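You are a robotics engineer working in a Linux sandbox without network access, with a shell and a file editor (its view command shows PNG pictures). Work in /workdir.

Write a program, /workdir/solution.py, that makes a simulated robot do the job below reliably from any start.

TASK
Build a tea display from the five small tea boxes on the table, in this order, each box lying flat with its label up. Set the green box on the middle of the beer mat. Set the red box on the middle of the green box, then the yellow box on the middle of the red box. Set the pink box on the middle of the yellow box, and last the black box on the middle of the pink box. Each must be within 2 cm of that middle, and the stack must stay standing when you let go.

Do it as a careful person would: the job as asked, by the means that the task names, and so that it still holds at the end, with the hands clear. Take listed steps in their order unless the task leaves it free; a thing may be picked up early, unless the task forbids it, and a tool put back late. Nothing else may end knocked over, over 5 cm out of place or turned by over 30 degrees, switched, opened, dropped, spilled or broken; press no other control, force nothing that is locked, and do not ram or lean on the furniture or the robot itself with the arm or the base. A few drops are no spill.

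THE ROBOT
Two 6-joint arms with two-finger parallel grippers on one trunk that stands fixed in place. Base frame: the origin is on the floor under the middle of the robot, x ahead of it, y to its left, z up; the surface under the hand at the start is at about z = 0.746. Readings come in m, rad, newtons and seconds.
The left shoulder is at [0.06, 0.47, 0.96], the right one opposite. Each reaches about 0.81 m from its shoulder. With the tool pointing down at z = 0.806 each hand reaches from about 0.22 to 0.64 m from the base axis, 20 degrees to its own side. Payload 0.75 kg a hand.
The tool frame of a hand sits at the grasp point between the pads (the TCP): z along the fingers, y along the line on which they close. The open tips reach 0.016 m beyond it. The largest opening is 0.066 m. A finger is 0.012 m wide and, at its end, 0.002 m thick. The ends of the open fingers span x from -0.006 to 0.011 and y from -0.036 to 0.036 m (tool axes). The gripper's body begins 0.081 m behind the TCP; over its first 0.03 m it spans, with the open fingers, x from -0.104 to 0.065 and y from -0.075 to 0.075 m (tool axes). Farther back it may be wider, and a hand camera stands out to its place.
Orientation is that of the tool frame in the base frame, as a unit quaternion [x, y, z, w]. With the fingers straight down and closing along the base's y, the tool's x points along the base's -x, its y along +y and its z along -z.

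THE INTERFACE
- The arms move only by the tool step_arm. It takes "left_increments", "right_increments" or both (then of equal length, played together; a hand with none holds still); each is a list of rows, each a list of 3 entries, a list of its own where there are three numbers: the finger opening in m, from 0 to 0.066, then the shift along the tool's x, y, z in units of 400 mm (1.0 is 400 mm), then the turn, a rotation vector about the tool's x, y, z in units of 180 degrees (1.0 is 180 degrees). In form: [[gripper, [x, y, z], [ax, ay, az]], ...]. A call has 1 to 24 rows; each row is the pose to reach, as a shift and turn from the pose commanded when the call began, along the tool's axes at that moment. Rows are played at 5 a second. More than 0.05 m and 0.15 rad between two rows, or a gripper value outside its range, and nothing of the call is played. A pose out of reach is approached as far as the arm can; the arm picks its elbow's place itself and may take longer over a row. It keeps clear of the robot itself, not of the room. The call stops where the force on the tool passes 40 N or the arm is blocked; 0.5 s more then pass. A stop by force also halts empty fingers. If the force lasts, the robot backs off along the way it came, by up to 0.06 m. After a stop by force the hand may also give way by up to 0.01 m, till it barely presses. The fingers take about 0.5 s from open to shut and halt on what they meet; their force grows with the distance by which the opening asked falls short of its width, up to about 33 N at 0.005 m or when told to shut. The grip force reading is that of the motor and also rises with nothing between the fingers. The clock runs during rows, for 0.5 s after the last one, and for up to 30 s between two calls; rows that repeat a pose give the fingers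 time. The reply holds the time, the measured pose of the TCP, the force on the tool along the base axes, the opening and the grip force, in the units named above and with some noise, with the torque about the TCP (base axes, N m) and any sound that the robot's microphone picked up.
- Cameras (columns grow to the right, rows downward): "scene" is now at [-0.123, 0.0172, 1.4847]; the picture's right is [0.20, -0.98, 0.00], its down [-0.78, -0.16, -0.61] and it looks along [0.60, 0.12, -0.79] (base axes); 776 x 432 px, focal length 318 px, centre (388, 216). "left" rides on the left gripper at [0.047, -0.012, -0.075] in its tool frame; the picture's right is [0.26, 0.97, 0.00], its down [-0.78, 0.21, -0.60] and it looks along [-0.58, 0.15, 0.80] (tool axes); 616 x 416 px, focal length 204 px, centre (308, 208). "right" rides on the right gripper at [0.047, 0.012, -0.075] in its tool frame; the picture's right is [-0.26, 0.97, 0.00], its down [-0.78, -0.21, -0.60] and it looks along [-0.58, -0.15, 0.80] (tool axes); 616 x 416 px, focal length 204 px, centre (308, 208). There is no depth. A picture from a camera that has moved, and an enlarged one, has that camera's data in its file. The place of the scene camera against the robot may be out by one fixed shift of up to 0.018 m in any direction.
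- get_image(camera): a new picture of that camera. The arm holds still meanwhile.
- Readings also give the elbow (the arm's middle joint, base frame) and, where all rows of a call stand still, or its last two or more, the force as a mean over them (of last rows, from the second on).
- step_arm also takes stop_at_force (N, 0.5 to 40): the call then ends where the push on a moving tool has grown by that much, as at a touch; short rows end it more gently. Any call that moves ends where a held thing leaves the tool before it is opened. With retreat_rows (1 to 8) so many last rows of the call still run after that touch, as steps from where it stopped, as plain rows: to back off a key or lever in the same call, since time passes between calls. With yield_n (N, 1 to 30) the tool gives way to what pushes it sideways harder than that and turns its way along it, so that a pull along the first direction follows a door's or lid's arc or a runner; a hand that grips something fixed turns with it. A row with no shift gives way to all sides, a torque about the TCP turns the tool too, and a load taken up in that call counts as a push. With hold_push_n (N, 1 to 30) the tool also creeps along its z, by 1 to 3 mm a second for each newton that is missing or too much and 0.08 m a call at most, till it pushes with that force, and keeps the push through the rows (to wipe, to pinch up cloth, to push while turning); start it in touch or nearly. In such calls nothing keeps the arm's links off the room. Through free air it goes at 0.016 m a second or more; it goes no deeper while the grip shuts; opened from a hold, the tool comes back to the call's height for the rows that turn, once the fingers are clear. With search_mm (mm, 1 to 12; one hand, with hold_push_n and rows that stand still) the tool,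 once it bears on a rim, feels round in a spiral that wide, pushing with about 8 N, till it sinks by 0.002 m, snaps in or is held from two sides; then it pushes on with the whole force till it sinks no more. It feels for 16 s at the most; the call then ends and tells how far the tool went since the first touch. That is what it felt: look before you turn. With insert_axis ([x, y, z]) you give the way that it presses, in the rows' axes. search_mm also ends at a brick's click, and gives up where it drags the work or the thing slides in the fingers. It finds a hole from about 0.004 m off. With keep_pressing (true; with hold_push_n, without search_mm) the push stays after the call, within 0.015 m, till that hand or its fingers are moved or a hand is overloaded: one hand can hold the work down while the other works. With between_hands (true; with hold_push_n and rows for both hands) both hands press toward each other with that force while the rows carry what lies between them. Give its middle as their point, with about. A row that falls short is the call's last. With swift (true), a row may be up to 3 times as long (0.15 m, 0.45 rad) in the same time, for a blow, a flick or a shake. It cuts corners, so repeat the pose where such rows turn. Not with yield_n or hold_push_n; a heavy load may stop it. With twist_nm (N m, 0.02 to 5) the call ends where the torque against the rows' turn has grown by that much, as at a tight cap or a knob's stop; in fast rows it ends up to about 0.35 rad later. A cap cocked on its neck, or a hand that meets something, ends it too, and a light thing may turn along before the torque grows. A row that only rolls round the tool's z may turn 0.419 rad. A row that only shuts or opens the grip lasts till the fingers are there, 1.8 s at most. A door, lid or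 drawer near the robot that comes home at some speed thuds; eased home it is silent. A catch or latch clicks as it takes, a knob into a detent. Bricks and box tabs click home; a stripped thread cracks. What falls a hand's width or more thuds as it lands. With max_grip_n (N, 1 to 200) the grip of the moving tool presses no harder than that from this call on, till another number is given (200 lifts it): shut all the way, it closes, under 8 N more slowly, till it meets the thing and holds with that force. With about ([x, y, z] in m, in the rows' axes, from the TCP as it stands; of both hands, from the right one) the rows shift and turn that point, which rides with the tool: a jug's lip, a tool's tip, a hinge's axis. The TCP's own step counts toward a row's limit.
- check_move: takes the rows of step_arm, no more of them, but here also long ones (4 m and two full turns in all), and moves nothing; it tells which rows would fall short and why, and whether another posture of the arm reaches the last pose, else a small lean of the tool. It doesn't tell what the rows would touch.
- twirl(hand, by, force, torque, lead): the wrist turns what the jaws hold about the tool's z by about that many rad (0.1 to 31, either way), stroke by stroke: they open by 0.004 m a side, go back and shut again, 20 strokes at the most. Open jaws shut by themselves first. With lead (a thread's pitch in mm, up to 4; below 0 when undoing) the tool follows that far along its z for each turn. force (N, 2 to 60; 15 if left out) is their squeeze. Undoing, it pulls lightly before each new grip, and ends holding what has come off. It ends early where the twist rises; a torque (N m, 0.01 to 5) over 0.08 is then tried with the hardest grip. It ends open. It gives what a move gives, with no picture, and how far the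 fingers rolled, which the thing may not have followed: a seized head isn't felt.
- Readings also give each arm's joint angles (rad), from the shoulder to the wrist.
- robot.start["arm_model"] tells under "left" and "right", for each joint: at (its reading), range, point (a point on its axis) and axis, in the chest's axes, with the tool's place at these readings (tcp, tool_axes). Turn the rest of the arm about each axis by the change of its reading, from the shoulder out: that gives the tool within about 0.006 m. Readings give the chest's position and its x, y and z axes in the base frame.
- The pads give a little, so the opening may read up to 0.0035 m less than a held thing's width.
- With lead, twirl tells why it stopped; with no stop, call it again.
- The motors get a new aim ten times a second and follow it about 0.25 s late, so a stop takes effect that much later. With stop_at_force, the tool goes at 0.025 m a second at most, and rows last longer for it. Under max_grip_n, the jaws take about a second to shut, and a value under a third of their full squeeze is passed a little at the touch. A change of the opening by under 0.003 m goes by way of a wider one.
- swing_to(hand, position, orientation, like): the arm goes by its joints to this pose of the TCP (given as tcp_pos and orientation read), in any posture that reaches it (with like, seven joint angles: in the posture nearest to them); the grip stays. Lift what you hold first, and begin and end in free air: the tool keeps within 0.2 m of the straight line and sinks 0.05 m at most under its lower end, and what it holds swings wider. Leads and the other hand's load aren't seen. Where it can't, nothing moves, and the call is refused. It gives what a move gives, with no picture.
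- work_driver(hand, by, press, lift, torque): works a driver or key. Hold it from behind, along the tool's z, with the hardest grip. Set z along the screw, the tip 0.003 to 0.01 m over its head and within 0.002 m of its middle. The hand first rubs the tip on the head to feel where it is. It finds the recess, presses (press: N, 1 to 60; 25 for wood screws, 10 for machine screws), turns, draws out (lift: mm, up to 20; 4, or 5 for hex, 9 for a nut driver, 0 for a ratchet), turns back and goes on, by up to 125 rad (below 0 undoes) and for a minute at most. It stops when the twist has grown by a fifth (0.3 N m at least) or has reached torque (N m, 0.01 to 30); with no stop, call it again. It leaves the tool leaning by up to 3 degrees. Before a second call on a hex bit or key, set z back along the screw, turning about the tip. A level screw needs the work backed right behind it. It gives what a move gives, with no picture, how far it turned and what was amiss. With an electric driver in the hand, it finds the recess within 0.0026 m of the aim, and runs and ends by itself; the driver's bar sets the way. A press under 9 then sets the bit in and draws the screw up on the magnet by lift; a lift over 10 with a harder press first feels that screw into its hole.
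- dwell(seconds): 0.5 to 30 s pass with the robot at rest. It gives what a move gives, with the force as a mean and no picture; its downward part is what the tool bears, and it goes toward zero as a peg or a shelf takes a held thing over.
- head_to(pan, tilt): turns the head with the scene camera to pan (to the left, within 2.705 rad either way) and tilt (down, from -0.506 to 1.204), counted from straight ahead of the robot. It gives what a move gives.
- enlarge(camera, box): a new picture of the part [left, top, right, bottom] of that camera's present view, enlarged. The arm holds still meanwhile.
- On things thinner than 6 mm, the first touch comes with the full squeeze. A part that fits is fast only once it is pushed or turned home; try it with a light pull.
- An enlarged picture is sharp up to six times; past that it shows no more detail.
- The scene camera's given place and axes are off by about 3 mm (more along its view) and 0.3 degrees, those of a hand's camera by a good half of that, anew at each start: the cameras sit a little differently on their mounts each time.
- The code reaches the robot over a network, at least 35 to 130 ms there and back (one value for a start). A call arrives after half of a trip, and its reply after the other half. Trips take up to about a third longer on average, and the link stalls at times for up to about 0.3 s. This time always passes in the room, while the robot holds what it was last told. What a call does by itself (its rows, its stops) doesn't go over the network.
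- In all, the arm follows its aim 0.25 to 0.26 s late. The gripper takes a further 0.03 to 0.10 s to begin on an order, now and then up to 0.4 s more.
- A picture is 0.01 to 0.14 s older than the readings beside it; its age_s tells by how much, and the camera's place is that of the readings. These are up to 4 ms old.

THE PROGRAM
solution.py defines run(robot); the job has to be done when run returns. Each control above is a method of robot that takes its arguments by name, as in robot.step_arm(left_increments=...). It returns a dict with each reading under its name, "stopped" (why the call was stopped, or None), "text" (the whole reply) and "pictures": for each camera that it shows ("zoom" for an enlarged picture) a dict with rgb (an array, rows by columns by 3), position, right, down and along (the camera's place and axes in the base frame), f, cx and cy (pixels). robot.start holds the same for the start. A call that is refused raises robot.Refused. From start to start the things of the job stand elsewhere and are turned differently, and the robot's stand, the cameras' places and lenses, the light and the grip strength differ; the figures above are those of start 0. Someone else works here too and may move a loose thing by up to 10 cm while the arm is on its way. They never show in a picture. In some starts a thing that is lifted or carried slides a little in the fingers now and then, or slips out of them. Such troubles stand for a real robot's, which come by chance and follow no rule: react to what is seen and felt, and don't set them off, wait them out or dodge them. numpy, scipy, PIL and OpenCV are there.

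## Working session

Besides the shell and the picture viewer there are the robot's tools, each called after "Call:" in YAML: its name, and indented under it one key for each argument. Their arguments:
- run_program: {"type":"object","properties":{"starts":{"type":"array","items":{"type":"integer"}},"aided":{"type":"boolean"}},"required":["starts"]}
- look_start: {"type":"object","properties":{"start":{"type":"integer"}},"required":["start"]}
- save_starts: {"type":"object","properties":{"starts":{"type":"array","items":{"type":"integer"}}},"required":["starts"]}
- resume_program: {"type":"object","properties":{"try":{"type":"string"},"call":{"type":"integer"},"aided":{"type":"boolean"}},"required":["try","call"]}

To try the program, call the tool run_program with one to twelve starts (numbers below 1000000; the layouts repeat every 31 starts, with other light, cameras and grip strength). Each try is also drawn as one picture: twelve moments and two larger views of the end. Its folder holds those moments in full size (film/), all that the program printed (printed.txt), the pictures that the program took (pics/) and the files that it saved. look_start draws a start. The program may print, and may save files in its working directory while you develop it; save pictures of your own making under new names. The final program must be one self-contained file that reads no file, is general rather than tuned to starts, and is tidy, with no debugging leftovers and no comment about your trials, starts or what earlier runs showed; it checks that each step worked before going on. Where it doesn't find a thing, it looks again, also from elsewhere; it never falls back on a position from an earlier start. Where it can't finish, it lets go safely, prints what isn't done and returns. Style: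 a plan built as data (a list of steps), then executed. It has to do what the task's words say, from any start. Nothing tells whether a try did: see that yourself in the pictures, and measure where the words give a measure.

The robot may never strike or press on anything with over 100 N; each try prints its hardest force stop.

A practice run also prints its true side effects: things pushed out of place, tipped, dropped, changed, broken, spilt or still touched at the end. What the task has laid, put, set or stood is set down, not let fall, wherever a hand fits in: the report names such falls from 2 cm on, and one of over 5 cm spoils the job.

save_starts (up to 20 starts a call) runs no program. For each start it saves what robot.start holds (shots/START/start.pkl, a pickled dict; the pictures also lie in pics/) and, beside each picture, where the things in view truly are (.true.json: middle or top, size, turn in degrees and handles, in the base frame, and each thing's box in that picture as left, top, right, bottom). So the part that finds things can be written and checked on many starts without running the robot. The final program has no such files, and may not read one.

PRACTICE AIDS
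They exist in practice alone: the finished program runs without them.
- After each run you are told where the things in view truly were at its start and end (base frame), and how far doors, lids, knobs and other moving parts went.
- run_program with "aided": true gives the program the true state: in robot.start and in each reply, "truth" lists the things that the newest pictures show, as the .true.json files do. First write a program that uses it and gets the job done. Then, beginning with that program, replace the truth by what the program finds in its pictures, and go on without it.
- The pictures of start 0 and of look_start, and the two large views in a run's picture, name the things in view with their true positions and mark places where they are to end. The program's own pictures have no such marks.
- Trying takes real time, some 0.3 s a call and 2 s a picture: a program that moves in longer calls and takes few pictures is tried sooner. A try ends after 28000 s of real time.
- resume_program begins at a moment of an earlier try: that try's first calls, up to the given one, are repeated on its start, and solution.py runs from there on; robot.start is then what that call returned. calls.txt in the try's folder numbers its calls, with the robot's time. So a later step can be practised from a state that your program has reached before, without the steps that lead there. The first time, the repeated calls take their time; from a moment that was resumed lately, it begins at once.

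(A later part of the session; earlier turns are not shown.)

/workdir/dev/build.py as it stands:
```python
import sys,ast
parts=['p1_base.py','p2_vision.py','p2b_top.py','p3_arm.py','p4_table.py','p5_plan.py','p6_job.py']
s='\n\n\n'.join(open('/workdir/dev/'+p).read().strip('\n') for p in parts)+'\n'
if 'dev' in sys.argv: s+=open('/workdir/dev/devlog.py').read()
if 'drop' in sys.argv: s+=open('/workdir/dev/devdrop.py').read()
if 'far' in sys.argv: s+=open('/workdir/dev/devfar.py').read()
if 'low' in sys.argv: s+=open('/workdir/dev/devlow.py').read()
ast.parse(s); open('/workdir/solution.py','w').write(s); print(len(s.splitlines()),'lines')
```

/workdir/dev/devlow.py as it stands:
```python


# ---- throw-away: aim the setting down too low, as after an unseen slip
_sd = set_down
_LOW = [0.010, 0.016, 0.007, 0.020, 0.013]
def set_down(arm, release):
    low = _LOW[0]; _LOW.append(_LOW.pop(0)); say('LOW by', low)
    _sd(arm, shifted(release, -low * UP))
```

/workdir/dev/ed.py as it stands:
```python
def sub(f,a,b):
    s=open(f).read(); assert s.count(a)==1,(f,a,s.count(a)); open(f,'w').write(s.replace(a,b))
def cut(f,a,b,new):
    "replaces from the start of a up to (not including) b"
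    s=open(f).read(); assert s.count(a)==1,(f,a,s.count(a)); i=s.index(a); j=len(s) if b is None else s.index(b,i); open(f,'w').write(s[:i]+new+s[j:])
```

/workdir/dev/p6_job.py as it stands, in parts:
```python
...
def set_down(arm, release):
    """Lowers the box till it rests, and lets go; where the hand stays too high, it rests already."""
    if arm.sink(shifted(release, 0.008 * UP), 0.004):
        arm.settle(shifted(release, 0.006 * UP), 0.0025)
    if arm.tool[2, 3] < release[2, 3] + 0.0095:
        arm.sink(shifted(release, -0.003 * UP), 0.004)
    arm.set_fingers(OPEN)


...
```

```bash
cd /workdir; for r in runs/047_*; do echo $r; awk '/LOW by/{printf "\n low %s:", $4; on=1; next} on&&/move/{ if ($NF>0.063){on=0} else { match($0,/dz [-0-9.]+/); d=substr($0,RSTART+3,RLENGTH-3); match($0,/F \[[^]]*\]/); printf " dz%s %s", d, substr($0,RSTART,RLENGTH)} }' $r/dev.txt; echo; done
```

```text
runs/047_start23

 low 0.01: dz2.6 F [-22 -17   7] dz4.3 F [5 3 8] dz4.2 F [4 1 8] dz4.0 F [-5 -4  8] dz4.0 F [19 12  9] dz4.0 F [ 8  4 10]
 low 0.016: dz8.1 F [-18 -15  10] dz7.7 F [-13  -9  11]
 low 0.007: dz3.2 F [4 4 5] dz1.3 F [3 4 6] dz9.9 F [-8 -5 11] dz9.3 F [-22 -17  12]
 low 0.02: dz11.4 F [-10  -7   8] dz10.7 F [-5 -3 13]
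 low 0.013: dz4.8 F [-2 -2  6] dz4.4 F [-7 -4  6]
runs/047_start30

 low 0.01: dz1.5 F [2 2 8] dz3.3 F [-19 -15  10] dz2.9 F [-18 -14  12] dz2.8 F [-5 -5 15] dz2.6 F [-2 -2 18] dz2.6 F [-11  -9  20] dz6.5 F [ 1 -1 24] dz6.3 F [ 2  0 28]
 low 0.016: dz7.1 F [-4 -4 13] dz6.8 F [-4 -2 17]
 low 0.007: dz-0.4 F [3 4 5] dz8.9 F [ 3  0 12] dz8.3 F [ 1  0 18]
 low 0.02: dz10.7 F [ 2  5 16] dz10.3 F [ 3  4 19]
 low 0.013: dz4.4 F [-6 -6  9] dz4.2 F [ 2  1 12]
runs/047_start9

 low 0.01: dz1.6 F [-4  6 10] dz3.4 F [-11  10  14] dz3.5 F [-10   9  17] dz3.4 F [-2 -1 16] dz3.2 F [ 2  1 13] dz3.1 F [ 7 -5 17] dz9.2 F [ 3  0 26] dz8.8 F [-9 14 36]
 low 0.016: dz7.4 F [-4  5 12] dz6.8 F [-10  10  16]
 low 0.007: dz0.5 F [ 2 -1  5] dz10.2 F [ 0  0 15] dz9.6 F [-4  4 19]
 low 0.02: dz10.9 F [ 4 -3 16] dz10.5 F [-6  4 20]
 low 0.013: dz3.3 F [ 12 -10  14] dz4.9 F [ 13 -10  16] dz5.5 F [-8  8  9] dz5.1 F [ 9 -7 16] dz4.5 F [12 -9 19] dz4.0 F [ 0  0 17]
```

Call:
run_program:
  starts: [148,149,150,151,152,153,154,155,156,157,158,159]

```text
start 148: the program ran to its end; ended at 239 s after 139 calls; force stops 0; side effects: none; picture: runs/048_start148/film.png
truly, at the start (base frame, m): mint packet middle [0.555, -0.042, 0.76], turned -90.0 degrees; beer mat middle [0.594, 0.129, 0.747], turned -171.0 degrees; rooibos packet middle [0.657, 0.247, 0.76], turned 25.0 degrees; linden packet middle [0.347, -0.024, 0.76], turned 91.0 degrees; jasmine packet middle [0.449, 0.312, 0.76], turned -76.0 degrees; black tea packet middle [0.419, 0.108, 0.76], turned 109.0 degrees
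truly, at the end (base frame, m): mint packet middle [0.594, 0.129, 0.762], turned -123.0 degrees; beer mat middle [0.596, 0.128, 0.747], turned -171.0 degrees; rooibos packet middle [0.594, 0.129, 0.79], turned 57.0 degrees; linden packet middle [0.594, 0.127, 0.818], turned 58.0 degrees; jasmine packet middle [0.594, 0.127, 0.846], turned -122.0 degrees; black tea packet middle [0.593, 0.128, 0.874], turned 58.0 degrees
The display stands.

start 149: the program ran to its end; ended at 239 s after 147 calls; force stops 0; side effects: none; picture: runs/048_start149/film.png
truly, at the start (base frame, m): mint packet middle [0.64, -0.1, 0.76], turned 23.0 degrees; beer mat middle [0.604, 0.101, 0.747], turned -40.0 degrees; rooibos packet middle [0.475, 0.348, 0.76], turned -82.0 degrees; linden packet middle [0.385, -0.128, 0.76], turned 5.0 degrees; jasmine packet middle [0.444, 0.127, 0.76], turned 105.0 degrees; black tea packet middle [0.332, 0.13, 0.76], turned 119.0 degrees
truly, at the end (base frame, m): mint packet middle [0.604, 0.1, 0.762], turned 55.0 degrees; beer mat middle [0.606, 0.099, 0.747], turned -40.0 degrees; rooibos packet middle [0.604, 0.099, 0.79], turned -124.0 degrees; linden packet middle [0.604, 0.098, 0.818], turned 28.0 degrees; jasmine packet middle [0.604, 0.097, 0.846], turned 56.0 degrees; black tea packet middle [0.603, 0.098, 0.874], turned 55.0 degrees
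The display stands.

start 150: the program ran to its end; ended at 238 s after 148 calls; force stops 0; side effects: none; picture: runs/048_start150/film.png
truly, at the start (base frame, m): mint packet middle [0.69, -0.203, 0.76], turned -139.0 degrees; beer mat middle [0.495, -0.015, 0.747], turned -121.0 degrees; rooibos packet middle [0.491, 0.125, 0.76], turned 48.0 degrees; linden packet middle [0.372, -0.132, 0.76], turned 53.0 degrees; jasmine packet middle [0.516, 0.23, 0.76], turned -93.0 degrees; black tea packet middle [0.327, 0.033, 0.76], turned 16.0 degrees
truly, at the end (base frame, m): mint packet middle [0.496, -0.015, 0.762], turned -44.0 degrees; beer mat middle [0.498, -0.013, 0.747], turned -121.0 degrees; rooibos packet middle [0.495, -0.017, 0.79], turned 43.0 degrees; linden packet middle [0.497, -0.016, 0.818], turned 14.0 degrees; jasmine packet middle [0.497, -0.015, 0.846], turned -137.0 degrees; black tea packet middle [0.495, -0.014, 0.874], turned -44.0 degrees
The display stands.

start 151: the program ran to its end; ended at 237 s after 140 calls; force stops 0; side effects: none; picture: runs/048_start151/film.png
truly, at the start (base frame, m): mint packet middle [0.491, -0.001, 0.76], turned 114.0 degrees; beer mat middle [0.509, 0.194, 0.747], turned -147.0 degrees; rooibos packet middle [0.545, 0.313, 0.76], turned -91.0 degrees; linden packet middle [0.395, -0.151, 0.76], turned 20.0 degrees; jasmine packet middle [0.263, 0.303, 0.76], turned 3.0 degrees; black tea packet middle [0.251, 0.053, 0.76], turned 74.0 degrees; table menu middle [0.696, 0.24, 0.816], turned -90.0 degrees; salt cellar middle [0.716, 0.12, 0.785], turned 90.0 degrees; pepper pot middle [0.716, 0.07, 0.785], turned 90.0 degrees
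truly, at the end (base frame, m): mint packet middle [0.51, 0.193, 0.762], turned 60.0 degrees; beer mat middle [0.51, 0.193, 0.747], turned -147.0 degrees; rooibos packet middle [0.508, 0.193, 0.79], turned -121.0 degrees; linden packet middle [0.505, 0.192, 0.818], turned 87.0 degrees; jasmine packet middle [0.505, 0.193, 0.846], turned 88.0 degrees; black tea packet middle [0.504, 0.194, 0.874], turned 59.0 degrees
The display stands.

start 152: the program ran to its end; ended at 241 s after 149 calls; force stops 0; side effects: none; picture: runs/048_start152/film.png
truly, at the start (base frame, m): mint packet middle [0.672, -0.147, 0.76], turned 143.0 degrees; beer mat middle [0.504, -0.014, 0.747], turned 63.0 degrees; rooibos packet middle [0.646, 0.176, 0.76], turned 31.0 degrees; linden packet middle [0.362, -0.103, 0.76], turned 143.0 degrees; jasmine packet middle [0.351, 0.247, 0.76], turned -148.0 degrees; black tea packet middle [0.336, 0.153, 0.76], turned -84.0 degrees; table menu middle [0.82, 0.235, 0.816], turned -90.0 degrees
truly, at the end (base frame, m): mint packet middle [0.507, -0.013, 0.762], turned 165.0 degrees; beer mat middle [0.506, -0.013, 0.747], turned 62.0 degrees; rooibos packet middle [0.504, -0.015, 0.79], turned 41.0 degrees; linden packet middle [0.505, -0.012, 0.818], turned 135.0 degrees; jasmine packet middle [0.506, -0.014, 0.846], turned 135.0 degrees; black tea packet middle [0.506, -0.013, 0.874], turned -137.0 degrees
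Trying again, as red is not where it was.
The display stands.

start 153: the program ran to its end; ended at 270 s after 154 calls; force stops 0; side effects: none; picture: runs/048_start153/film.png
truly, at the start (base frame, m): mint packet middle [0.489, -0.215, 0.76], turned -13.0 degrees; beer mat middle [0.605, 0.101, 0.747], turned -102.0 degrees; rooibos packet middle [0.609, 0.241, 0.76], turned 88.0 degrees; linden packet middle [0.384, -0.12, 0.76], turned -179.0 degrees; jasmine packet middle [0.45, 0.292, 0.76], turned 142.0 degrees; black tea packet middle [0.364, -0.031, 0.76], turned 74.0 degrees; table menu middle [0.794, 0.14, 0.816], turned -90.0 degrees
truly, at the end (base frame, m): mint packet middle [0.608, 0.101, 0.762], turned 56.0 degrees; beer mat middle [0.607, 0.099, 0.747], turned -102.0 degrees; rooibos packet middle [0.607, 0.101, 0.79], turned 56.0 degrees; linden packet middle [0.609, 0.101, 0.818], turned -123.0 degrees; jasmine packet middle [0.611, 0.101, 0.846], turned 56.0 degrees; black tea packet middle [0.611, 0.102, 0.874], turned 57.0 degrees
The display stands.

start 154: the program ran to its end; ended at 285 s after 158 calls; force stops 0; side effects: none; picture: runs/048_start154/film.png
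truly, at the start (base frame, m): mint packet middle [0.503, -0.261, 0.76], turned -11.0 degrees; beer mat middle [0.48, -0.15, 0.747], turned 90.0 degrees; rooibos packet middle [0.578, -0.051, 0.76], turned -166.0 degrees; linden packet middle [0.252, -0.294, 0.76], turned -162.0 degrees; jasmine packet middle [0.391, 0.057, 0.76], turned -175.0 degrees; black tea packet middle [0.391, -0.193, 0.76], turned 21.0 degrees
truly, at the end (base frame, m): mint packet middle [0.481, -0.151, 0.762], turned -56.0 degrees; beer mat middle [0.483, -0.148, 0.747], turned 90.0 degrees; rooibos packet middle [0.477, -0.152, 0.79], turned 99.0 degrees; linden packet middle [0.477, -0.15, 0.818], turned 98.0 degrees; jasmine packet middle [0.477, -0.151, 0.846], turned 98.0 degrees; black tea packet middle [0.476, -0.151, 0.874], turned -82.0 degrees
Trying again, as green is not where it was.
The display stands.

start 155: the program ran to its end; ended at 301 s after 168 calls; force stops 0; side effects: none; picture: runs/048_start155/film.png
truly, at the start (base frame, m): mint packet middle [0.621, -0.241, 0.76], turned 29.0 degrees; beer mat middle [0.623, -0.12, 0.747], turned -24.0 degrees; rooibos packet middle [0.499, -0.085, 0.76], turned -122.0 degrees; linden packet middle [0.515, -0.282, 0.76], turned -31.0 degrees; jasmine packet middle [0.52, 0.077, 0.76], turned -130.0 degrees; black tea packet middle [0.402, -0.079, 0.76], turned -164.0 degrees
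truly, at the end (base frame, m): mint packet middle [0.623, -0.119, 0.762], turned -58.0 degrees; beer mat middle [0.624, -0.118, 0.747], turned -23.0 degrees; rooibos packet middle [0.625, -0.119, 0.79], turned -60.0 degrees; linden packet middle [0.624, -0.118, 0.818], turned -60.0 degrees; jasmine packet middle [0.623, -0.118, 0.846], turned 120.0 degrees; black tea packet middle [0.622, -0.119, 0.874], turned 120.0 degrees
Trying again, as pink is not where it was.
The display stands.

start 156: the program ran to its end; ended at 232 s after 137 calls; force stops 0; side effects: none; picture: runs/048_start156/film.png
truly, at the start (base frame, m): mint packet middle [0.618, -0.085, 0.76], turned 86.0 degrees; beer mat middle [0.464, 0.193, 0.747], turned -87.0 degrees; rooibos packet middle [0.589, 0.205, 0.76], turned 22.0 degrees; linden packet middle [0.456, -0.064, 0.76], turned 173.0 degrees; jasmine packet middle [0.345, 0.243, 0.76], turned 52.0 degrees; black tea packet middle [0.326, 0.091, 0.76], turned -63.0 degrees; table menu middle [0.82, 0.294, 0.816], turned -90.0 degrees
truly, at the end (base frame, m): mint packet middle [0.465, 0.191, 0.762], turned 114.0 degrees; beer mat middle [0.466, 0.192, 0.747], turned -87.0 degrees; rooibos packet middle [0.465, 0.19, 0.79], turned 56.0 degrees; linden packet middle [0.464, 0.191, 0.818], turned -95.0 degrees; jasmine packet middle [0.464, 0.191, 0.846], turned 56.0 degrees; black tea packet middle [0.463, 0.19, 0.874], turned -124.0 degrees
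The display stands.

start 157: the program ran to its end; ended at 293 s after 182 calls; force stops 0; side effects: none; picture: runs/048_start157/film.png
truly, at the start (base frame, m): mint packet middle [0.643, -0.263, 0.76], turned -147.0 degrees; beer mat middle [0.597, -0.052, 0.747], turned 63.0 degrees; rooibos packet middle [0.596, 0.069, 0.76], turned -160.0 degrees; linden packet middle [0.429, -0.169, 0.76], turned -49.0 degrees; jasmine packet middle [0.379, 0.071, 0.76], turned -26.0 degrees; black tea packet middle [0.399, -0.058, 0.76], turned 171.0 degrees
truly, at the end (base frame, m): mint packet middle [0.597, -0.052, 0.762], turned -54.0 degrees; beer mat middle [0.598, -0.051, 0.747], turned 63.0 degrees; rooibos packet middle [0.598, -0.05, 0.79], turned 156.0 degrees; linden packet middle [0.6, -0.051, 0.818], turned -25.0 degrees; jasmine packet middle [0.601, -0.05, 0.846], turned -53.0 degrees; black tea packet middle [0.6, -0.05, 0.874], turned 127.0 degrees
The display stands.

start 158: the program ran to its end; ended at 228 s after 135 calls; force stops 0; side effects: none; picture: runs/048_start158/film.png
truly, at the start (base frame, m): mint packet middle [0.516, -0.306, 0.76], turned -152.0 degrees; beer mat middle [0.525, -0.021, 0.747], turned -63.0 degrees; rooibos packet middle [0.653, 0.175, 0.76], turned -173.0 degrees; linden packet middle [0.388, -0.157, 0.76], turned -109.0 degrees; jasmine packet middle [0.407, 0.224, 0.76], turned 121.0 degrees; black tea packet middle [0.318, 0.057, 0.76], turned 23.0 degrees
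truly, at the end (base frame, m): mint packet middle [0.525, -0.024, 0.762], turned -47.0 degrees; beer mat middle [0.525, -0.02, 0.747], turned -63.0 degrees; rooibos packet middle [0.523, -0.022, 0.79], turned -136.0 degrees; linden packet middle [0.524, -0.023, 0.818], turned -47.0 degrees; jasmine packet middle [0.524, -0.023, 0.846], turned 44.0 degrees; black tea packet middle [0.524, -0.023, 0.874], turned -47.0 degrees
Trying again, as red is not where it was.
The display stands.

start 159: the program ran to its end; ended at 208 s after 126 calls; force stops 0; side effects: none; picture: runs/048_start159/film.png
truly, at the start (base frame, m): mint packet middle [0.586, 0.091, 0.76], turned -83.0 degrees; beer mat middle [0.398, 0.218, 0.747], turned -1.0 degrees; rooibos packet middle [0.544, 0.347, 0.76], turned 83.0 degrees; linden packet middle [0.354, -0.078, 0.76], turned 45.0 degrees; jasmine packet middle [0.354, 0.362, 0.76], turned 58.0 degrees; black tea packet middle [0.266, 0.216, 0.76], turned -27.0 degrees
truly, at the end (base frame, m): mint packet middle [0.4, 0.219, 0.762], turned 177.0 degrees; beer mat middle [0.399, 0.216, 0.747], turned -1.0 degrees; rooibos packet middle [0.401, 0.217, 0.79], turned 55.0 degrees; linden packet middle [0.401, 0.216, 0.818], turned 83.0 degrees; jasmine packet middle [0.401, 0.215, 0.846], turned 55.0 degrees; black tea packet middle [0.401, 0.215, 0.874], turned 54.0 degrees
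The display stands.
```

```bash
cd /workdir/dev; python3 - <<'E'
from ed import *
sub('p6_job.py','release[2, 3] + 0.0095','release[2, 3] + 0.0085')
sub('devlow.py','[0.010, 0.016, 0.007, 0.020, 0.013]','[0.010, 0.009, 0.011, 0.008, 0.010]')
E
python3 build.py dev low
```

```text
1480 lines
```

Call:
run_program:
  starts: [30,9]
  aided: true

```text
start 30: the program ran to its end; ended at 280 s after 156 calls; force stops 0; side effects: none; picture: runs/049_start30/film.png
truly, at the start (base frame, m): mint packet middle [0.503, -0.261, 0.76], turned -11.0 degrees; beer mat middle [0.48, -0.15, 0.747], turned 90.0 degrees; rooibos packet middle [0.578, -0.051, 0.76], turned -166.0 degrees; linden packet middle [0.252, -0.294, 0.76], turned -162.0 degrees; jasmine packet middle [0.391, 0.057, 0.76], turned -175.0 degrees; black tea packet middle [0.391, -0.193, 0.76], turned 21.0 degrees
truly, at the end (base frame, m): mint packet middle [0.482, -0.152, 0.762], turned -54.0 degrees; beer mat middle [0.483, -0.152, 0.747], turned 90.0 degrees; rooibos packet middle [0.481, -0.152, 0.79], turned 99.0 degrees; linden packet middle [0.481, -0.153, 0.818], turned 98.0 degrees; jasmine packet middle [0.481, -0.152, 0.846], turned 98.0 degrees; black tea packet middle [0.478, -0.15, 0.874], turned -82.0 degrees
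The display stands.

start 9: the program ran to its end; ended at 230 s after 147 calls; force stops 0; side effects: none; picture: runs/049_start9/film.png
truly, at the start (base frame, m): mint packet middle [0.591, 0.084, 0.76], turned -91.0 degrees; beer mat middle [0.467, 0.163, 0.747], turned 60.0 degrees; rooibos packet middle [0.613, 0.311, 0.76], turned 154.0 degrees; linden packet middle [0.359, -0.04, 0.76], turned 32.0 degrees; jasmine packet middle [0.428, 0.372, 0.76], turned 86.0 degrees; black tea packet middle [0.256, 0.216, 0.76], turned 51.0 degrees
truly, at the end (base frame, m): mint packet middle [0.466, 0.16, 0.762], turned -99.0 degrees; beer mat middle [0.472, 0.159, 0.747], turned 59.0 degrees; rooibos packet middle [0.464, 0.16, 0.79], turned 82.0 degrees; linden packet middle [0.465, 0.157, 0.818], turned 54.0 degrees; jasmine packet middle [0.468, 0.157, 0.846], turned 53.0 degrees; black tea packet middle [0.469, 0.157, 0.874], turned 53.0 degrees
Trying again, as black is not where it was.
The display stands.
```

```bash
cd /workdir; for r in runs/049_*; do echo $r; awk '/LOW by/{printf "\n low %s:", $4; on=1; next} on&&/move/{ if ($NF>0.063){on=0} else { match($0,/dz [-0-9.]+/); d=substr($0,RSTART+3,RLENGTH-3); match($0,/F \[[^]]*\]/); printf " dz%s %s", d, substr($0,RSTART,RLENGTH)} }' $r/dev.txt; echo; done; cd dev; python3 build.py
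```

```text
runs/049_start30

 low 0.01: dz1.9 F [ 7  5 11] dz3.6 F [-14 -12  12] dz3.6 F [ 5  4 16] dz3.7 F [-10  -7  12] dz3.6 F [ 6  6 18] dz2.4 F [14 12 18] dz8.9 F [ 2  1 24] dz5.5 F [-2 -1 27]
 low 0.009: dz1.6 F [1 4 6] dz2.6 F [3 2 7] dz2.1 F [2 1 7] dz10.1 F [-5 -6 18] dz9.5 F [-10  -9  23]
 low 0.011: dz2.7 F [-2 -2  8] dz4.0 F [ 1  1 12] dz3.7 F [ 1  2 12] dz3.5 F [ 2  1 14] dz3.3 F [-3 -2 16] dz3.3 F [-2  0 18]
 low 0.008: dz0.9 F [1 0 7]
 low 0.01: dz2.9 F [1 3 6] dz3.6 F [-2 -2 10] dz3.3 F [-2 -2 11] dz3.2 F [-6 -4 13] dz2.9 F [-8 -7 12]
runs/049_start9

 low 0.01: dz1.9 F [-8  9 12] dz3.7 F [-8 11 16] dz3.6 F [ 0  1 15] dz3.6 F [ 2 -2 15] dz3.4 F [ 3  0 13] dz3.2 F [ 2  2 19]
 low 0.009: dz1.2 F [ 2 -3  7] dz2.6 F [-7  7  8] dz2.3 F [-10  11  11] dz9.9 F [-9  6 20] dz7.5 F [-9 10 21]
 low 0.011: dz3.8 F [ 2 -1  9] dz5.1 F [ 1 -2 14] dz4.9 F [ 5 -2 17] dz4.6 F [-10   6  16] dz4.5 F [-1  2 20] dz3.9 F [ 0  0 23]
 low 0.008: dz0.7 F [ 3 -4  6] dz2.3 F [ 2 -1  8] dz8.6 F [10 -7 20] dz6.7 F [12 -7 19]
 low 0.01: dz1.6 F [ 5 -5 10] dz2.3 F [ 13 -10  14] dz10.5 F [12 -9 20] dz8.5 F [ 2 -1 19]
1375 lines
```

```bash
cd /workdir; cp dev/p[1-6]*.py solution.py dev/old/v7/; md5sum solution.py; grep -c "devel\|throw-away\|pickle" solution.py
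```

```text
aa3cc984ac68d5ba4d86198d4e3c7a24  solution.py
0
```

Call:
run_program:
  starts: [160,161,162,163,164,165,166,167,168,169,170,171]

```text
start 160: the program ran to its end; ended at 322 s after 193 calls; force stops 0; side effects: none; picture: runs/050_start160/film.png
truly, at the start (base frame, m): mint packet middle [0.639, -0.126, 0.76], turned -165.0 degrees; beer mat middle [0.649, 0.095, 0.747], turned 177.0 degrees; rooibos packet middle [0.649, 0.205, 0.76], turned -46.0 degrees; linden packet middle [0.431, -0.232, 0.76], turned 158.0 degrees; jasmine packet middle [0.464, 0.192, 0.76], turned 97.0 degrees; black tea packet middle [0.401, 0.034, 0.76], turned -38.0 degrees
truly, at the end (base frame, m): mint packet middle [0.65, 0.095, 0.762], turned -122.0 degrees; beer mat middle [0.651, 0.094, 0.747], turned 177.0 degrees; rooibos packet middle [0.651, 0.094, 0.79], turned -122.0 degrees; linden packet middle [0.653, 0.095, 0.818], turned 58.0 degrees; jasmine packet middle [0.652, 0.096, 0.846], turned 58.0 degrees; black tea packet middle [0.65, 0.097, 0.874], turned 58.0 degrees
Trying again, as pink is not where it was.
The display stands.

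start 161: the program ran to its end; ended at 237 s after 139 calls; force stops 0; side effects: none; picture: runs/050_start161/film.png
truly, at the start (base frame, m): mint packet middle [0.637, -0.11, 0.76], turned -174.0 degrees; beer mat middle [0.63, 0.083, 0.747], turned 160.0 degrees; rooibos packet middle [0.652, 0.255, 0.76], turned 108.0 degrees; linden packet middle [0.339, -0.094, 0.76], turned -155.0 degrees; jasmine packet middle [0.445, 0.302, 0.76], turned 122.0 degrees; black tea packet middle [0.352, 0.119, 0.76], turned 125.0 degrees
truly, at the end (base frame, m): mint packet middle [0.631, 0.084, 0.762], turned -153.0 degrees; beer mat middle [0.632, 0.082, 0.747], turned 159.0 degrees; rooibos packet middle [0.629, 0.083, 0.79], turned 58.0 degrees; linden packet middle [0.629, 0.085, 0.818], turned -122.0 degrees; jasmine packet middle [0.629, 0.085, 0.846], turned 57.0 degrees; black tea packet middle [0.63, 0.086, 0.874], turned 56.0 degrees
The display stands.

start 162: the program ran to its end; ended at 370 s after 216 calls; force stops 0; side effects: none; picture: runs/050_start162/film.png
truly, at the start (base frame, m): mint packet middle [0.567, -0.279, 0.76], turned 107.0 degrees; beer mat middle [0.571, 0.027, 0.747], turned 8.0 degrees; rooibos packet middle [0.669, 0.135, 0.76], turned -94.0 degrees; linden packet middle [0.502, -0.116, 0.76], turned 129.0 degrees; jasmine packet middle [0.377, 0.176, 0.76], turned -130.0 degrees; black tea packet middle [0.374, 0.043, 0.76], turned -11.0 degrees
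truly, at the end (base frame, m): mint packet middle [0.573, 0.026, 0.762], turned -161.0 degrees; beer mat middle [0.573, 0.026, 0.747], turned 8.0 degrees; rooibos packet middle [0.573, 0.025, 0.79], turned -102.0 degrees; linden packet middle [0.573, 0.026, 0.818], turned -131.0 degrees; jasmine packet middle [0.574, 0.027, 0.846], turned -130.0 degrees; black tea packet middle [0.574, 0.027, 0.874], turned 51.0 degrees
The display stands.

start 163: the program ran to its end; ended at 340 s after 187 calls; force stops 0; side effects: none; picture: runs/050_start163/film.png
truly, at the start (base frame, m): mint packet middle [0.414, -0.438, 0.76], turned -31.0 degrees; beer mat middle [0.295, -0.353, 0.747], turned -44.0 degrees; rooibos packet middle [0.601, -0.113, 0.76], turned -130.0 degrees; linden packet middle [0.244, -0.254, 0.76], turned -38.0 degrees; jasmine packet middle [0.413, 0.031, 0.76], turned -105.0 degrees; black tea packet middle [0.3, -0.17, 0.76], turned -171.0 degrees; pepper pot middle [0.564, -0.482, 0.785], turned 45.0 degrees; salt cellar middle [0.6, -0.447, 0.785], turned 45.0 degrees; table menu middle [0.67, -0.348, 0.816], turned -135.0 degrees
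truly, at the end (base frame, m): mint packet middle [0.296, -0.354, 0.762], turned -64.0 degrees; beer mat middle [0.296, -0.352, 0.747], turned -44.0 degrees; rooibos packet middle [0.297, -0.353, 0.79], turned -64.0 degrees; linden packet middle [0.297, -0.352, 0.818], turned -64.0 degrees; jasmine packet middle [0.297, -0.351, 0.846], turned -64.0 degrees; black tea packet middle [0.295, -0.351, 0.874], turned 117.0 degrees; pepper pot middle [0.564, -0.482, 0.785], turned 45.0 degrees; salt cellar middle [0.6, -0.447, 0.785], turned 45.0 degrees
The display stands.

start 164: the program ran to its end; ended at 192 s after 125 calls; force stops 0; side effects: none; picture: runs/050_start164/film.png
truly, at the start (base frame, m): mint packet middle [0.591, 0.084, 0.76], turned -91.0 degrees; beer mat middle [0.467, 0.163, 0.747], turned 60.0 degrees; rooibos packet middle [0.613, 0.311, 0.76], turned 154.0 degrees; linden packet middle [0.359, -0.04, 0.76], turned 32.0 degrees; jasmine packet middle [0.428, 0.372, 0.76], turned 86.0 degrees; black tea packet middle [0.256, 0.216, 0.76], turned 51.0 degrees
truly, at the end (base frame, m): mint packet middle [0.464, 0.162, 0.762], turned -98.0 degrees; beer mat middle [0.469, 0.162, 0.747], turned 59.0 degrees; rooibos packet middle [0.463, 0.163, 0.79], turned 82.0 degrees; linden packet middle [0.461, 0.162, 0.818], turned 82.0 degrees; jasmine packet middle [0.461, 0.163, 0.846], turned 53.0 degrees; black tea packet middle [0.46, 0.164, 0.874], turned 52.0 degrees
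The display stands.

start 165: the program ran to its end; ended at 258 s after 154 calls; force stops 0; side effects: none; picture: runs/050_start165/film.png
truly, at the start (base frame, m): mint packet middle [0.583, -0.031, 0.76], turned 61.0 degrees; beer mat middle [0.628, 0.166, 0.747], turned 88.0 degrees; rooibos packet middle [0.691, 0.332, 0.76], turned -2.0 degrees; linden packet middle [0.422, 0.112, 0.76], turned 92.0 degrees; jasmine packet middle [0.486, 0.313, 0.76], turned -161.0 degrees; black tea packet middle [0.258, 0.217, 0.76], turned -96.0 degrees
truly, at the end (base frame, m): mint packet middle [0.627, 0.165, 0.762], turned 91.0 degrees; beer mat middle [0.63, 0.164, 0.747], turned 88.0 degrees; rooibos packet middle [0.628, 0.166, 0.79], turned 63.0 degrees; linden packet middle [0.628, 0.165, 0.818], turned 63.0 degrees; jasmine packet middle [0.628, 0.164, 0.846], turned -117.0 degrees; black tea packet middle [0.628, 0.165, 0.874], turned -117.0 degrees
The display stands.

start 166: the program ran to its end; ended at 279 s after 170 calls; force stops 0; side effects: none; picture: runs/050_start166/film.png
truly, at the start (base frame, m): mint packet middle [0.637, -0.085, 0.76], turned 99.0 degrees; beer mat middle [0.602, 0.081, 0.747], turned 67.0 degrees; rooibos packet middle [0.631, 0.385, 0.76], turned -172.0 degrees; linden packet middle [0.521, -0.047, 0.76], turned 126.0 degrees; jasmine packet middle [0.369, 0.22, 0.76], turned -78.0 degrees; black tea packet middle [0.358, 0.02, 0.76], turned 23.0 degrees
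truly, at the end (base frame, m): mint packet middle [0.601, 0.082, 0.762], turned -124.0 degrees; beer mat middle [0.603, 0.081, 0.747], turned 67.0 degrees; rooibos packet middle [0.601, 0.082, 0.79], turned -124.0 degrees; linden packet middle [0.6, 0.08, 0.818], turned -125.0 degrees; jasmine packet middle [0.601, 0.082, 0.846], turned -124.0 degrees; black tea packet middle [0.599, 0.083, 0.874], turned 56.0 degrees
The display stands.

start 167: the program ran to its end; ended at 278 s after 164 calls; force stops 0; side effects: none; picture: runs/050_start167/film.png
truly, at the start (base frame, m): mint packet middle [0.604, -0.06, 0.76], turned 57.0 degrees; beer mat middle [0.629, 0.125, 0.747], turned -24.0 degrees; rooibos packet middle [0.469, 0.221, 0.76], turned 111.0 degrees; linden packet middle [0.405, -0.05, 0.76], turned -6.0 degrees; jasmine packet middle [0.332, 0.249, 0.76], turned 42.0 degrees; black tea packet middle [0.395, 0.051, 0.76], turned 54.0 degrees; table menu middle [0.77, 0.274, 0.816], turned -90.0 degrees
truly, at the end (base frame, m): mint packet middle [0.627, 0.127, 0.762], turned 61.0 degrees; beer mat middle [0.631, 0.126, 0.747], turned -24.0 degrees; rooibos packet middle [0.629, 0.129, 0.79], turned 60.0 degrees; linden packet middle [0.629, 0.128, 0.818], turned 60.0 degrees; jasmine packet middle [0.628, 0.127, 0.846], turned 60.0 degrees; black tea packet middle [0.627, 0.129, 0.874], turned 61.0 degrees
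Trying again, as red is not where it was.
The display stands.

start 168: the program ran to its end; ended at 234 s after 139 calls; force stops 0; side effects: none; picture: runs/050_start168/film.png
truly, at the start (base frame, m): mint packet middle [0.636, -0.086, 0.76], turned -66.0 degrees; beer mat middle [0.448, 0.125, 0.747], turned 2.0 degrees; rooibos packet middle [0.591, 0.058, 0.76], turned 143.0 degrees; linden packet middle [0.449, -0.289, 0.76], turned 86.0 degrees; jasmine packet middle [0.466, 0.247, 0.76], turned 105.0 degrees; black tea packet middle [0.372, -0.047, 0.76], turned 21.0 degrees
truly, at the end (base frame, m): mint packet middle [0.447, 0.124, 0.762], turned -32.0 degrees; beer mat middle [0.449, 0.126, 0.747], turned 2.0 degrees; rooibos packet middle [0.446, 0.125, 0.79], turned 147.0 degrees; linden packet middle [0.446, 0.125, 0.818], turned 147.0 degrees; jasmine packet middle [0.446, 0.124, 0.846], turned 49.0 degrees; black tea packet middle [0.445, 0.124, 0.874], turned 50.0 degrees
The display stands.

start 169: the program ran to its end; ended at 238 s after 139 calls; force stops 0; side effects: none; picture: runs/050_start169/film.png
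truly, at the start (base frame, m): mint packet middle [0.554, -0.011, 0.76], turned -140.0 degrees; beer mat middle [0.583, 0.142, 0.747], turned -69.0 degrees; rooibos packet middle [0.66, 0.242, 0.76], turned 5.0 degrees; linden packet middle [0.354, -0.022, 0.76], turned 39.0 degrees; jasmine packet middle [0.34, 0.222, 0.76], turned 42.0 degrees; black tea packet middle [0.454, 0.096, 0.76], turned 50.0 degrees; table menu middle [0.82, 0.241, 0.816], turned -90.0 degrees
truly, at the end (base frame, m): mint packet middle [0.585, 0.139, 0.762], turned -64.0 degrees; beer mat middle [0.584, 0.142, 0.747], turned -69.0 degrees; rooibos packet middle [0.585, 0.139, 0.79], turned 59.0 degrees; linden packet middle [0.584, 0.138, 0.818], turned 59.0 degrees; jasmine packet middle [0.585, 0.138, 0.846], turned 59.0 degrees; black tea packet middle [0.586, 0.138, 0.874], turned 58.0 degrees
The display stands.

start 170: the program ran to its end; ended at 241 s after 141 calls; force stops 0; side effects: none; picture: runs/050_start170/film.png
truly, at the start (base frame, m): mint packet middle [0.542, -0.009, 0.76], turned 114.0 degrees; beer mat middle [0.385, 0.12, 0.747], turned 77.0 degrees; rooibos packet middle [0.519, 0.155, 0.76], turned 44.0 degrees; linden packet middle [0.436, -0.113, 0.76], turned -175.0 degrees; jasmine packet middle [0.328, 0.355, 0.76], turned -138.0 degrees; black tea packet middle [0.265, 0.131, 0.76], turned -139.0 degrees; table menu middle [0.683, 0.24, 0.816], turned -90.0 degrees; salt cellar middle [0.703, 0.12, 0.785], turned 90.0 degrees
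truly, at the end (base frame, m): mint packet middle [0.386, 0.12, 0.762], turned 150.0 degrees; beer mat middle [0.387, 0.122, 0.747], turned 77.0 degrees; rooibos packet middle [0.386, 0.12, 0.79], turned 43.0 degrees; linden packet middle [0.386, 0.119, 0.818], turned 150.0 degrees; jasmine packet middle [0.385, 0.118, 0.846], turned -137.0 degrees; black tea packet middle [0.384, 0.117, 0.874], turned -138.0 degrees
Trying again, as green is not where it was.
The display stands.

start 171: the program ran to its end; ended at 236 s after 137 calls; force stops 0; side effects: none; picture: runs/050_start171/film.png
truly, at the start (base frame, m): mint packet middle [0.651, -0.184, 0.76], turned -5.0 degrees; beer mat middle [0.555, -0.008, 0.747], turned 96.0 degrees; rooibos packet middle [0.591, 0.203, 0.76], turned 105.0 degrees; linden packet middle [0.369, -0.128, 0.76], turned -5.0 degrees; jasmine packet middle [0.528, 0.097, 0.76], turned -80.0 degrees; black tea packet middle [0.386, -0.021, 0.76], turned 166.0 degrees
truly, at the end (base frame, m): mint packet middle [0.56, -0.006, 0.762], turned -46.0 degrees; beer mat middle [0.555, -0.009, 0.747], turned 96.0 degrees; rooibos packet middle [0.56, -0.005, 0.79], turned 48.0 degrees; linden packet middle [0.561, -0.004, 0.818], turned -48.0 degrees; jasmine packet middle [0.562, -0.004, 0.846], turned -132.0 degrees; black tea packet middle [0.564, -0.004, 0.874], turned -132.0 degrees
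The display stands.
```

```bash
cd /workdir; md5sum solution.py runs/050_start171/solution.py; ls runs | tail -3
```

```text
aa3cc984ac68d5ba4d86198d4e3c7a24  solution.py
aa3cc984ac68d5ba4d86198d4e3c7a24  runs/050_start171/solution.py
050_start169
050_start170
050_start171
```

Call:
run_program:
  starts: [172,173,174,175,176,177,178,179,180,181]

```text
start 172: the program ran to its end; ended at 326 s after 176 calls; force stops 0; side effects: none; picture: runs/051_start172/film.png
truly, at the start (base frame, m): mint packet middle [0.527, 0.279, 0.76], turned 0.0 degrees; beer mat middle [0.496, 0.05, 0.747], turned -24.0 degrees; rooibos packet middle [0.454, -0.075, 0.76], turned 150.0 degrees; linden packet middle [0.749, 0.327, 0.76], turned 111.0 degrees; jasmine packet middle [0.657, -0.176, 0.76], turned -143.0 degrees; black tea packet middle [0.635, 0.062, 0.76], turned 166.0 degrees; table menu middle [0.309, -0.09, 0.816], turned 90.0 degrees; salt cellar middle [0.289, 0.03, 0.785], turned -90.0 degrees; pepper pot middle [0.289, 0.08, 0.785], turned -90.0 degrees
truly, at the end (base frame, m): mint packet middle [0.497, 0.051, 0.762], turned 46.0 degrees; beer mat middle [0.497, 0.05, 0.747], turned -24.0 degrees; rooibos packet middle [0.495, 0.052, 0.79], turned 139.0 degrees; linden packet middle [0.496, 0.051, 0.818], turned 17.0 degrees; jasmine packet middle [0.495, 0.054, 0.846], turned -41.0 degrees; black tea packet middle [0.494, 0.053, 0.874], turned -133.0 degrees
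The display stands.

start 173: the program ran to its end; ended at 331 s after 189 calls; force stops 0; side effects: none; picture: runs/051_start173/film.png
truly, at the start (base frame, m): mint packet middle [0.654, -0.115, 0.76], turned 65.0 degrees; beer mat middle [0.596, 0.058, 0.747], turned -89.0 degrees; rooibos packet middle [0.553, 0.222, 0.76], turned 72.0 degrees; linden packet middle [0.471, -0.075, 0.76], turned -50.0 degrees; jasmine packet middle [0.365, 0.268, 0.76], turned 88.0 degrees; black tea packet middle [0.317, 0.157, 0.76], turned -28.0 degrees
truly, at the end (base frame, m): mint packet middle [0.597, 0.058, 0.762], turned -128.0 degrees; beer mat middle [0.597, 0.058, 0.747], turned -89.0 degrees; rooibos packet middle [0.599, 0.055, 0.79], turned 54.0 degrees; linden packet middle [0.596, 0.055, 0.818], turned 54.0 degrees; jasmine packet middle [0.595, 0.054, 0.846], turned 53.0 degrees; black tea packet middle [0.596, 0.053, 0.874], turned 53.0 degrees
The display stands.

start 174: the program ran to its end; ended at 249 s after 148 calls; force stops 0; side effects: none; picture: runs/051_start174/film.png
truly, at the start (base frame, m): mint packet middle [0.511, -0.202, 0.76], turned -149.0 degrees; beer mat middle [0.564, -0.058, 0.747], turned 119.0 degrees; rooibos packet middle [0.486, 0.172, 0.76], turned -78.0 degrees; linden packet middle [0.394, -0.198, 0.76], turned -66.0 degrees; jasmine packet middle [0.34, 0.117, 0.76], turned 72.0 degrees; black tea packet middle [0.42, -0.017, 0.76], turned 130.0 degrees
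truly, at the end (base frame, m): mint packet middle [0.563, -0.058, 0.762], turned -51.0 degrees; beer mat middle [0.565, -0.057, 0.747], turned 119.0 degrees; rooibos packet middle [0.561, -0.058, 0.79], turned -138.0 degrees; linden packet middle [0.561, -0.058, 0.818], turned -51.0 degrees; jasmine packet middle [0.561, -0.058, 0.846], turned 44.0 degrees; black tea packet middle [0.56, -0.058, 0.874], turned 129.0 degrees
Trying again, as green is not where it was.
The display stands.

start 175: the program ran to its end; ended at 251 s after 144 calls; force stops 0; side effects: none; picture: runs/051_start175/film.png
truly, at the start (base frame, m): mint packet middle [0.703, -0.263, 0.76], turned 3.0 degrees; beer mat middle [0.555, -0.025, 0.747], turned 163.0 degrees; rooibos packet middle [0.505, 0.131, 0.76], turned -149.0 degrees; linden packet middle [0.392, -0.19, 0.76], turned -115.0 degrees; jasmine packet middle [0.367, 0.196, 0.76], turned -7.0 degrees; black tea packet middle [0.333, -0.002, 0.76], turned 49.0 degrees
truly, at the end (base frame, m): mint packet middle [0.559, -0.025, 0.762], turned -49.0 degrees; beer mat middle [0.556, -0.025, 0.747], turned 163.0 degrees; rooibos packet middle [0.559, -0.024, 0.79], turned -134.0 degrees; linden packet middle [0.561, -0.022, 0.818], turned -49.0 degrees; jasmine packet middle [0.561, -0.023, 0.846], turned 47.0 degrees; black tea packet middle [0.559, -0.021, 0.874], turned -49.0 degrees
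The display stands.

start 176: the program ran to its end; ended at 292 s after 170 calls; force stops 0; side effects: none; picture: runs/051_start176/film.png
truly, at the start (base frame, m): mint packet middle [0.584, -0.164, 0.76], turned -102.0 degrees; beer mat middle [0.6, 0.116, 0.747], turned -179.0 degrees; rooibos packet middle [0.51, 0.25, 0.76], turned -16.0 degrees; linden packet middle [0.465, 0.053, 0.76], turned -54.0 degrees; jasmine packet middle [0.437, 0.153, 0.76], turned 171.0 degrees; black tea packet middle [0.326, 0.098, 0.76], turned -127.0 degrees
truly, at the end (base frame, m): mint packet middle [0.6, 0.116, 0.762], turned 56.0 degrees; beer mat middle [0.602, 0.115, 0.747], turned -179.0 degrees; rooibos packet middle [0.599, 0.115, 0.79], turned 57.0 degrees; linden packet middle [0.599, 0.114, 0.818], turned -123.0 degrees; jasmine packet middle [0.6, 0.114, 0.846], turned -123.0 degrees; black tea packet middle [0.6, 0.113, 0.874], turned -123.0 degrees
Trying again, as yellow is not where it was.
The display stands.

start 177: the program ran to its end; ended at 227 s after 138 calls; force stops 0; side effects: none; picture: runs/051_start177/film.png
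truly, at the start (base frame, m): mint packet middle [0.547, -0.062, 0.76], turned -152.0 degrees; beer mat middle [0.638, 0.077, 0.747], turned -113.0 degrees; rooibos packet middle [0.609, 0.287, 0.76], turned -158.0 degrees; linden packet middle [0.421, -0.157, 0.76], turned -14.0 degrees; jasmine packet middle [0.363, 0.293, 0.76], turned -176.0 degrees; black tea packet middle [0.38, 0.132, 0.76], turned 101.0 degrees; table menu middle [0.82, 0.248, 0.816], turned -90.0 degrees
truly, at the end (base frame, m): mint packet middle [0.637, 0.076, 0.762], turned -152.0 degrees; beer mat middle [0.64, 0.075, 0.747], turned -113.0 degrees; rooibos packet middle [0.637, 0.074, 0.79], turned -125.0 degrees; linden packet middle [0.636, 0.073, 0.818], turned 56.0 degrees; jasmine packet middle [0.636, 0.071, 0.846], turned -124.0 degrees; black tea packet middle [0.635, 0.071, 0.874], turned 56.0 degrees
The display stands.

start 178: the program ran to its end; ended at 237 s after 138 calls; force stops 0; side effects: none; picture: runs/051_start178/film.png
truly, at the start (base frame, m): mint packet middle [0.694, -0.282, 0.76], turned 86.0 degrees; beer mat middle [0.6, -0.038, 0.747], turned -155.0 degrees; rooibos packet middle [0.557, 0.095, 0.76], turned -26.0 degrees; linden packet middle [0.489, -0.318, 0.76], turned 56.0 degrees; jasmine packet middle [0.436, -0.089, 0.76], turned -24.0 degrees; black tea packet middle [0.431, -0.179, 0.76], turned 89.0 degrees
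truly, at the end (base frame, m): mint packet middle [0.599, -0.039, 0.762], turned 128.0 degrees; beer mat middle [0.6, -0.037, 0.747], turned -155.0 degrees; rooibos packet middle [0.599, -0.039, 0.79], turned -52.0 degrees; linden packet middle [0.599, -0.039, 0.818], turned 129.0 degrees; jasmine packet middle [0.599, -0.038, 0.846], turned -52.0 degrees; black tea packet middle [0.598, -0.038, 0.874], turned 128.0 degrees
The display stands.

start 179: the program ran to its end; ended at 236 s after 137 calls; force stops 0; side effects: none; picture: runs/051_start179/film.png
truly, at the start (base frame, m): mint packet middle [0.555, -0.042, 0.76], turned -90.0 degrees; beer mat middle [0.594, 0.129, 0.747], turned -171.0 degrees; rooibos packet middle [0.657, 0.247, 0.76], turned 25.0 degrees; linden packet middle [0.347, -0.024, 0.76], turned 91.0 degrees; jasmine packet middle [0.449, 0.312, 0.76], turned -76.0 degrees; black tea packet middle [0.419, 0.108, 0.76], turned 109.0 degrees
truly, at the end (base frame, m): mint packet middle [0.594, 0.127, 0.762], turned -65.0 degrees; beer mat middle [0.597, 0.128, 0.747], turned -171.0 degrees; rooibos packet middle [0.596, 0.126, 0.79], turned 58.0 degrees; linden packet middle [0.595, 0.126, 0.818], turned 59.0 degrees; jasmine packet middle [0.597, 0.125, 0.846], turned -150.0 degrees; black tea packet middle [0.595, 0.125, 0.874], turned 58.0 degrees
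The display stands.

start 180: the program ran to its end; ended at 235 s after 143 calls; force stops 0; side effects: none; picture: runs/051_start180/film.png
truly, at the start (base frame, m): mint packet middle [0.64, -0.1, 0.76], turned 23.0 degrees; beer mat middle [0.604, 0.101, 0.747], turned -40.0 degrees; rooibos packet middle [0.475, 0.348, 0.76], turned -82.0 degrees; linden packet middle [0.385, -0.128, 0.76], turned 5.0 degrees; jasmine packet middle [0.444, 0.127, 0.76], turned 105.0 degrees; black tea packet middle [0.332, 0.13, 0.76], turned 119.0 degrees; table menu middle [0.82, 0.245, 0.816], turned -90.0 degrees
truly, at the end (base frame, m): mint packet middle [0.603, 0.1, 0.762], turned 57.0 degrees; beer mat middle [0.605, 0.101, 0.747], turned -40.0 degrees; rooibos packet middle [0.603, 0.099, 0.79], turned -122.0 degrees; linden packet middle [0.603, 0.101, 0.818], turned 29.0 degrees; jasmine packet middle [0.602, 0.102, 0.846], turned 57.0 degrees; black tea packet middle [0.602, 0.103, 0.874], turned 57.0 degrees
The display stands.

start 181: the program ran to its end; ended at 249 s after 147 calls; force stops 0; side effects: none; picture: runs/051_start181/film.png
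truly, at the start (base frame, m): mint packet middle [0.69, -0.203, 0.76], turned -139.0 degrees; beer mat middle [0.495, -0.015, 0.747], turned -121.0 degrees; rooibos packet middle [0.491, 0.125, 0.76], turned 48.0 degrees; linden packet middle [0.372, -0.132, 0.76], turned 53.0 degrees; jasmine packet middle [0.516, 0.23, 0.76], turned -93.0 degrees; black tea packet middle [0.327, 0.033, 0.76], turned 16.0 degrees
truly, at the end (base frame, m): mint packet middle [0.499, -0.018, 0.762], turned -45.0 degrees; beer mat middle [0.499, -0.018, 0.747], turned -120.0 degrees; rooibos packet middle [0.498, -0.017, 0.79], turned 44.0 degrees; linden packet middle [0.499, -0.016, 0.818], turned 16.0 degrees; jasmine packet middle [0.5, -0.016, 0.846], turned -137.0 degrees; black tea packet middle [0.501, -0.017, 0.874], turned -46.0 degrees
Trying again, as red is not where it was.
The display stands.
```

```bash
cd /workdir; md5sum solution.py runs/051_start181/solution.py; ls runs | tail -3
```

```text
aa3cc984ac68d5ba4d86198d4e3c7a24  solution.py
aa3cc984ac68d5ba4d86198d4e3c7a24  runs/051_start181/solution.py
051_start179
051_start180
051_start181
```

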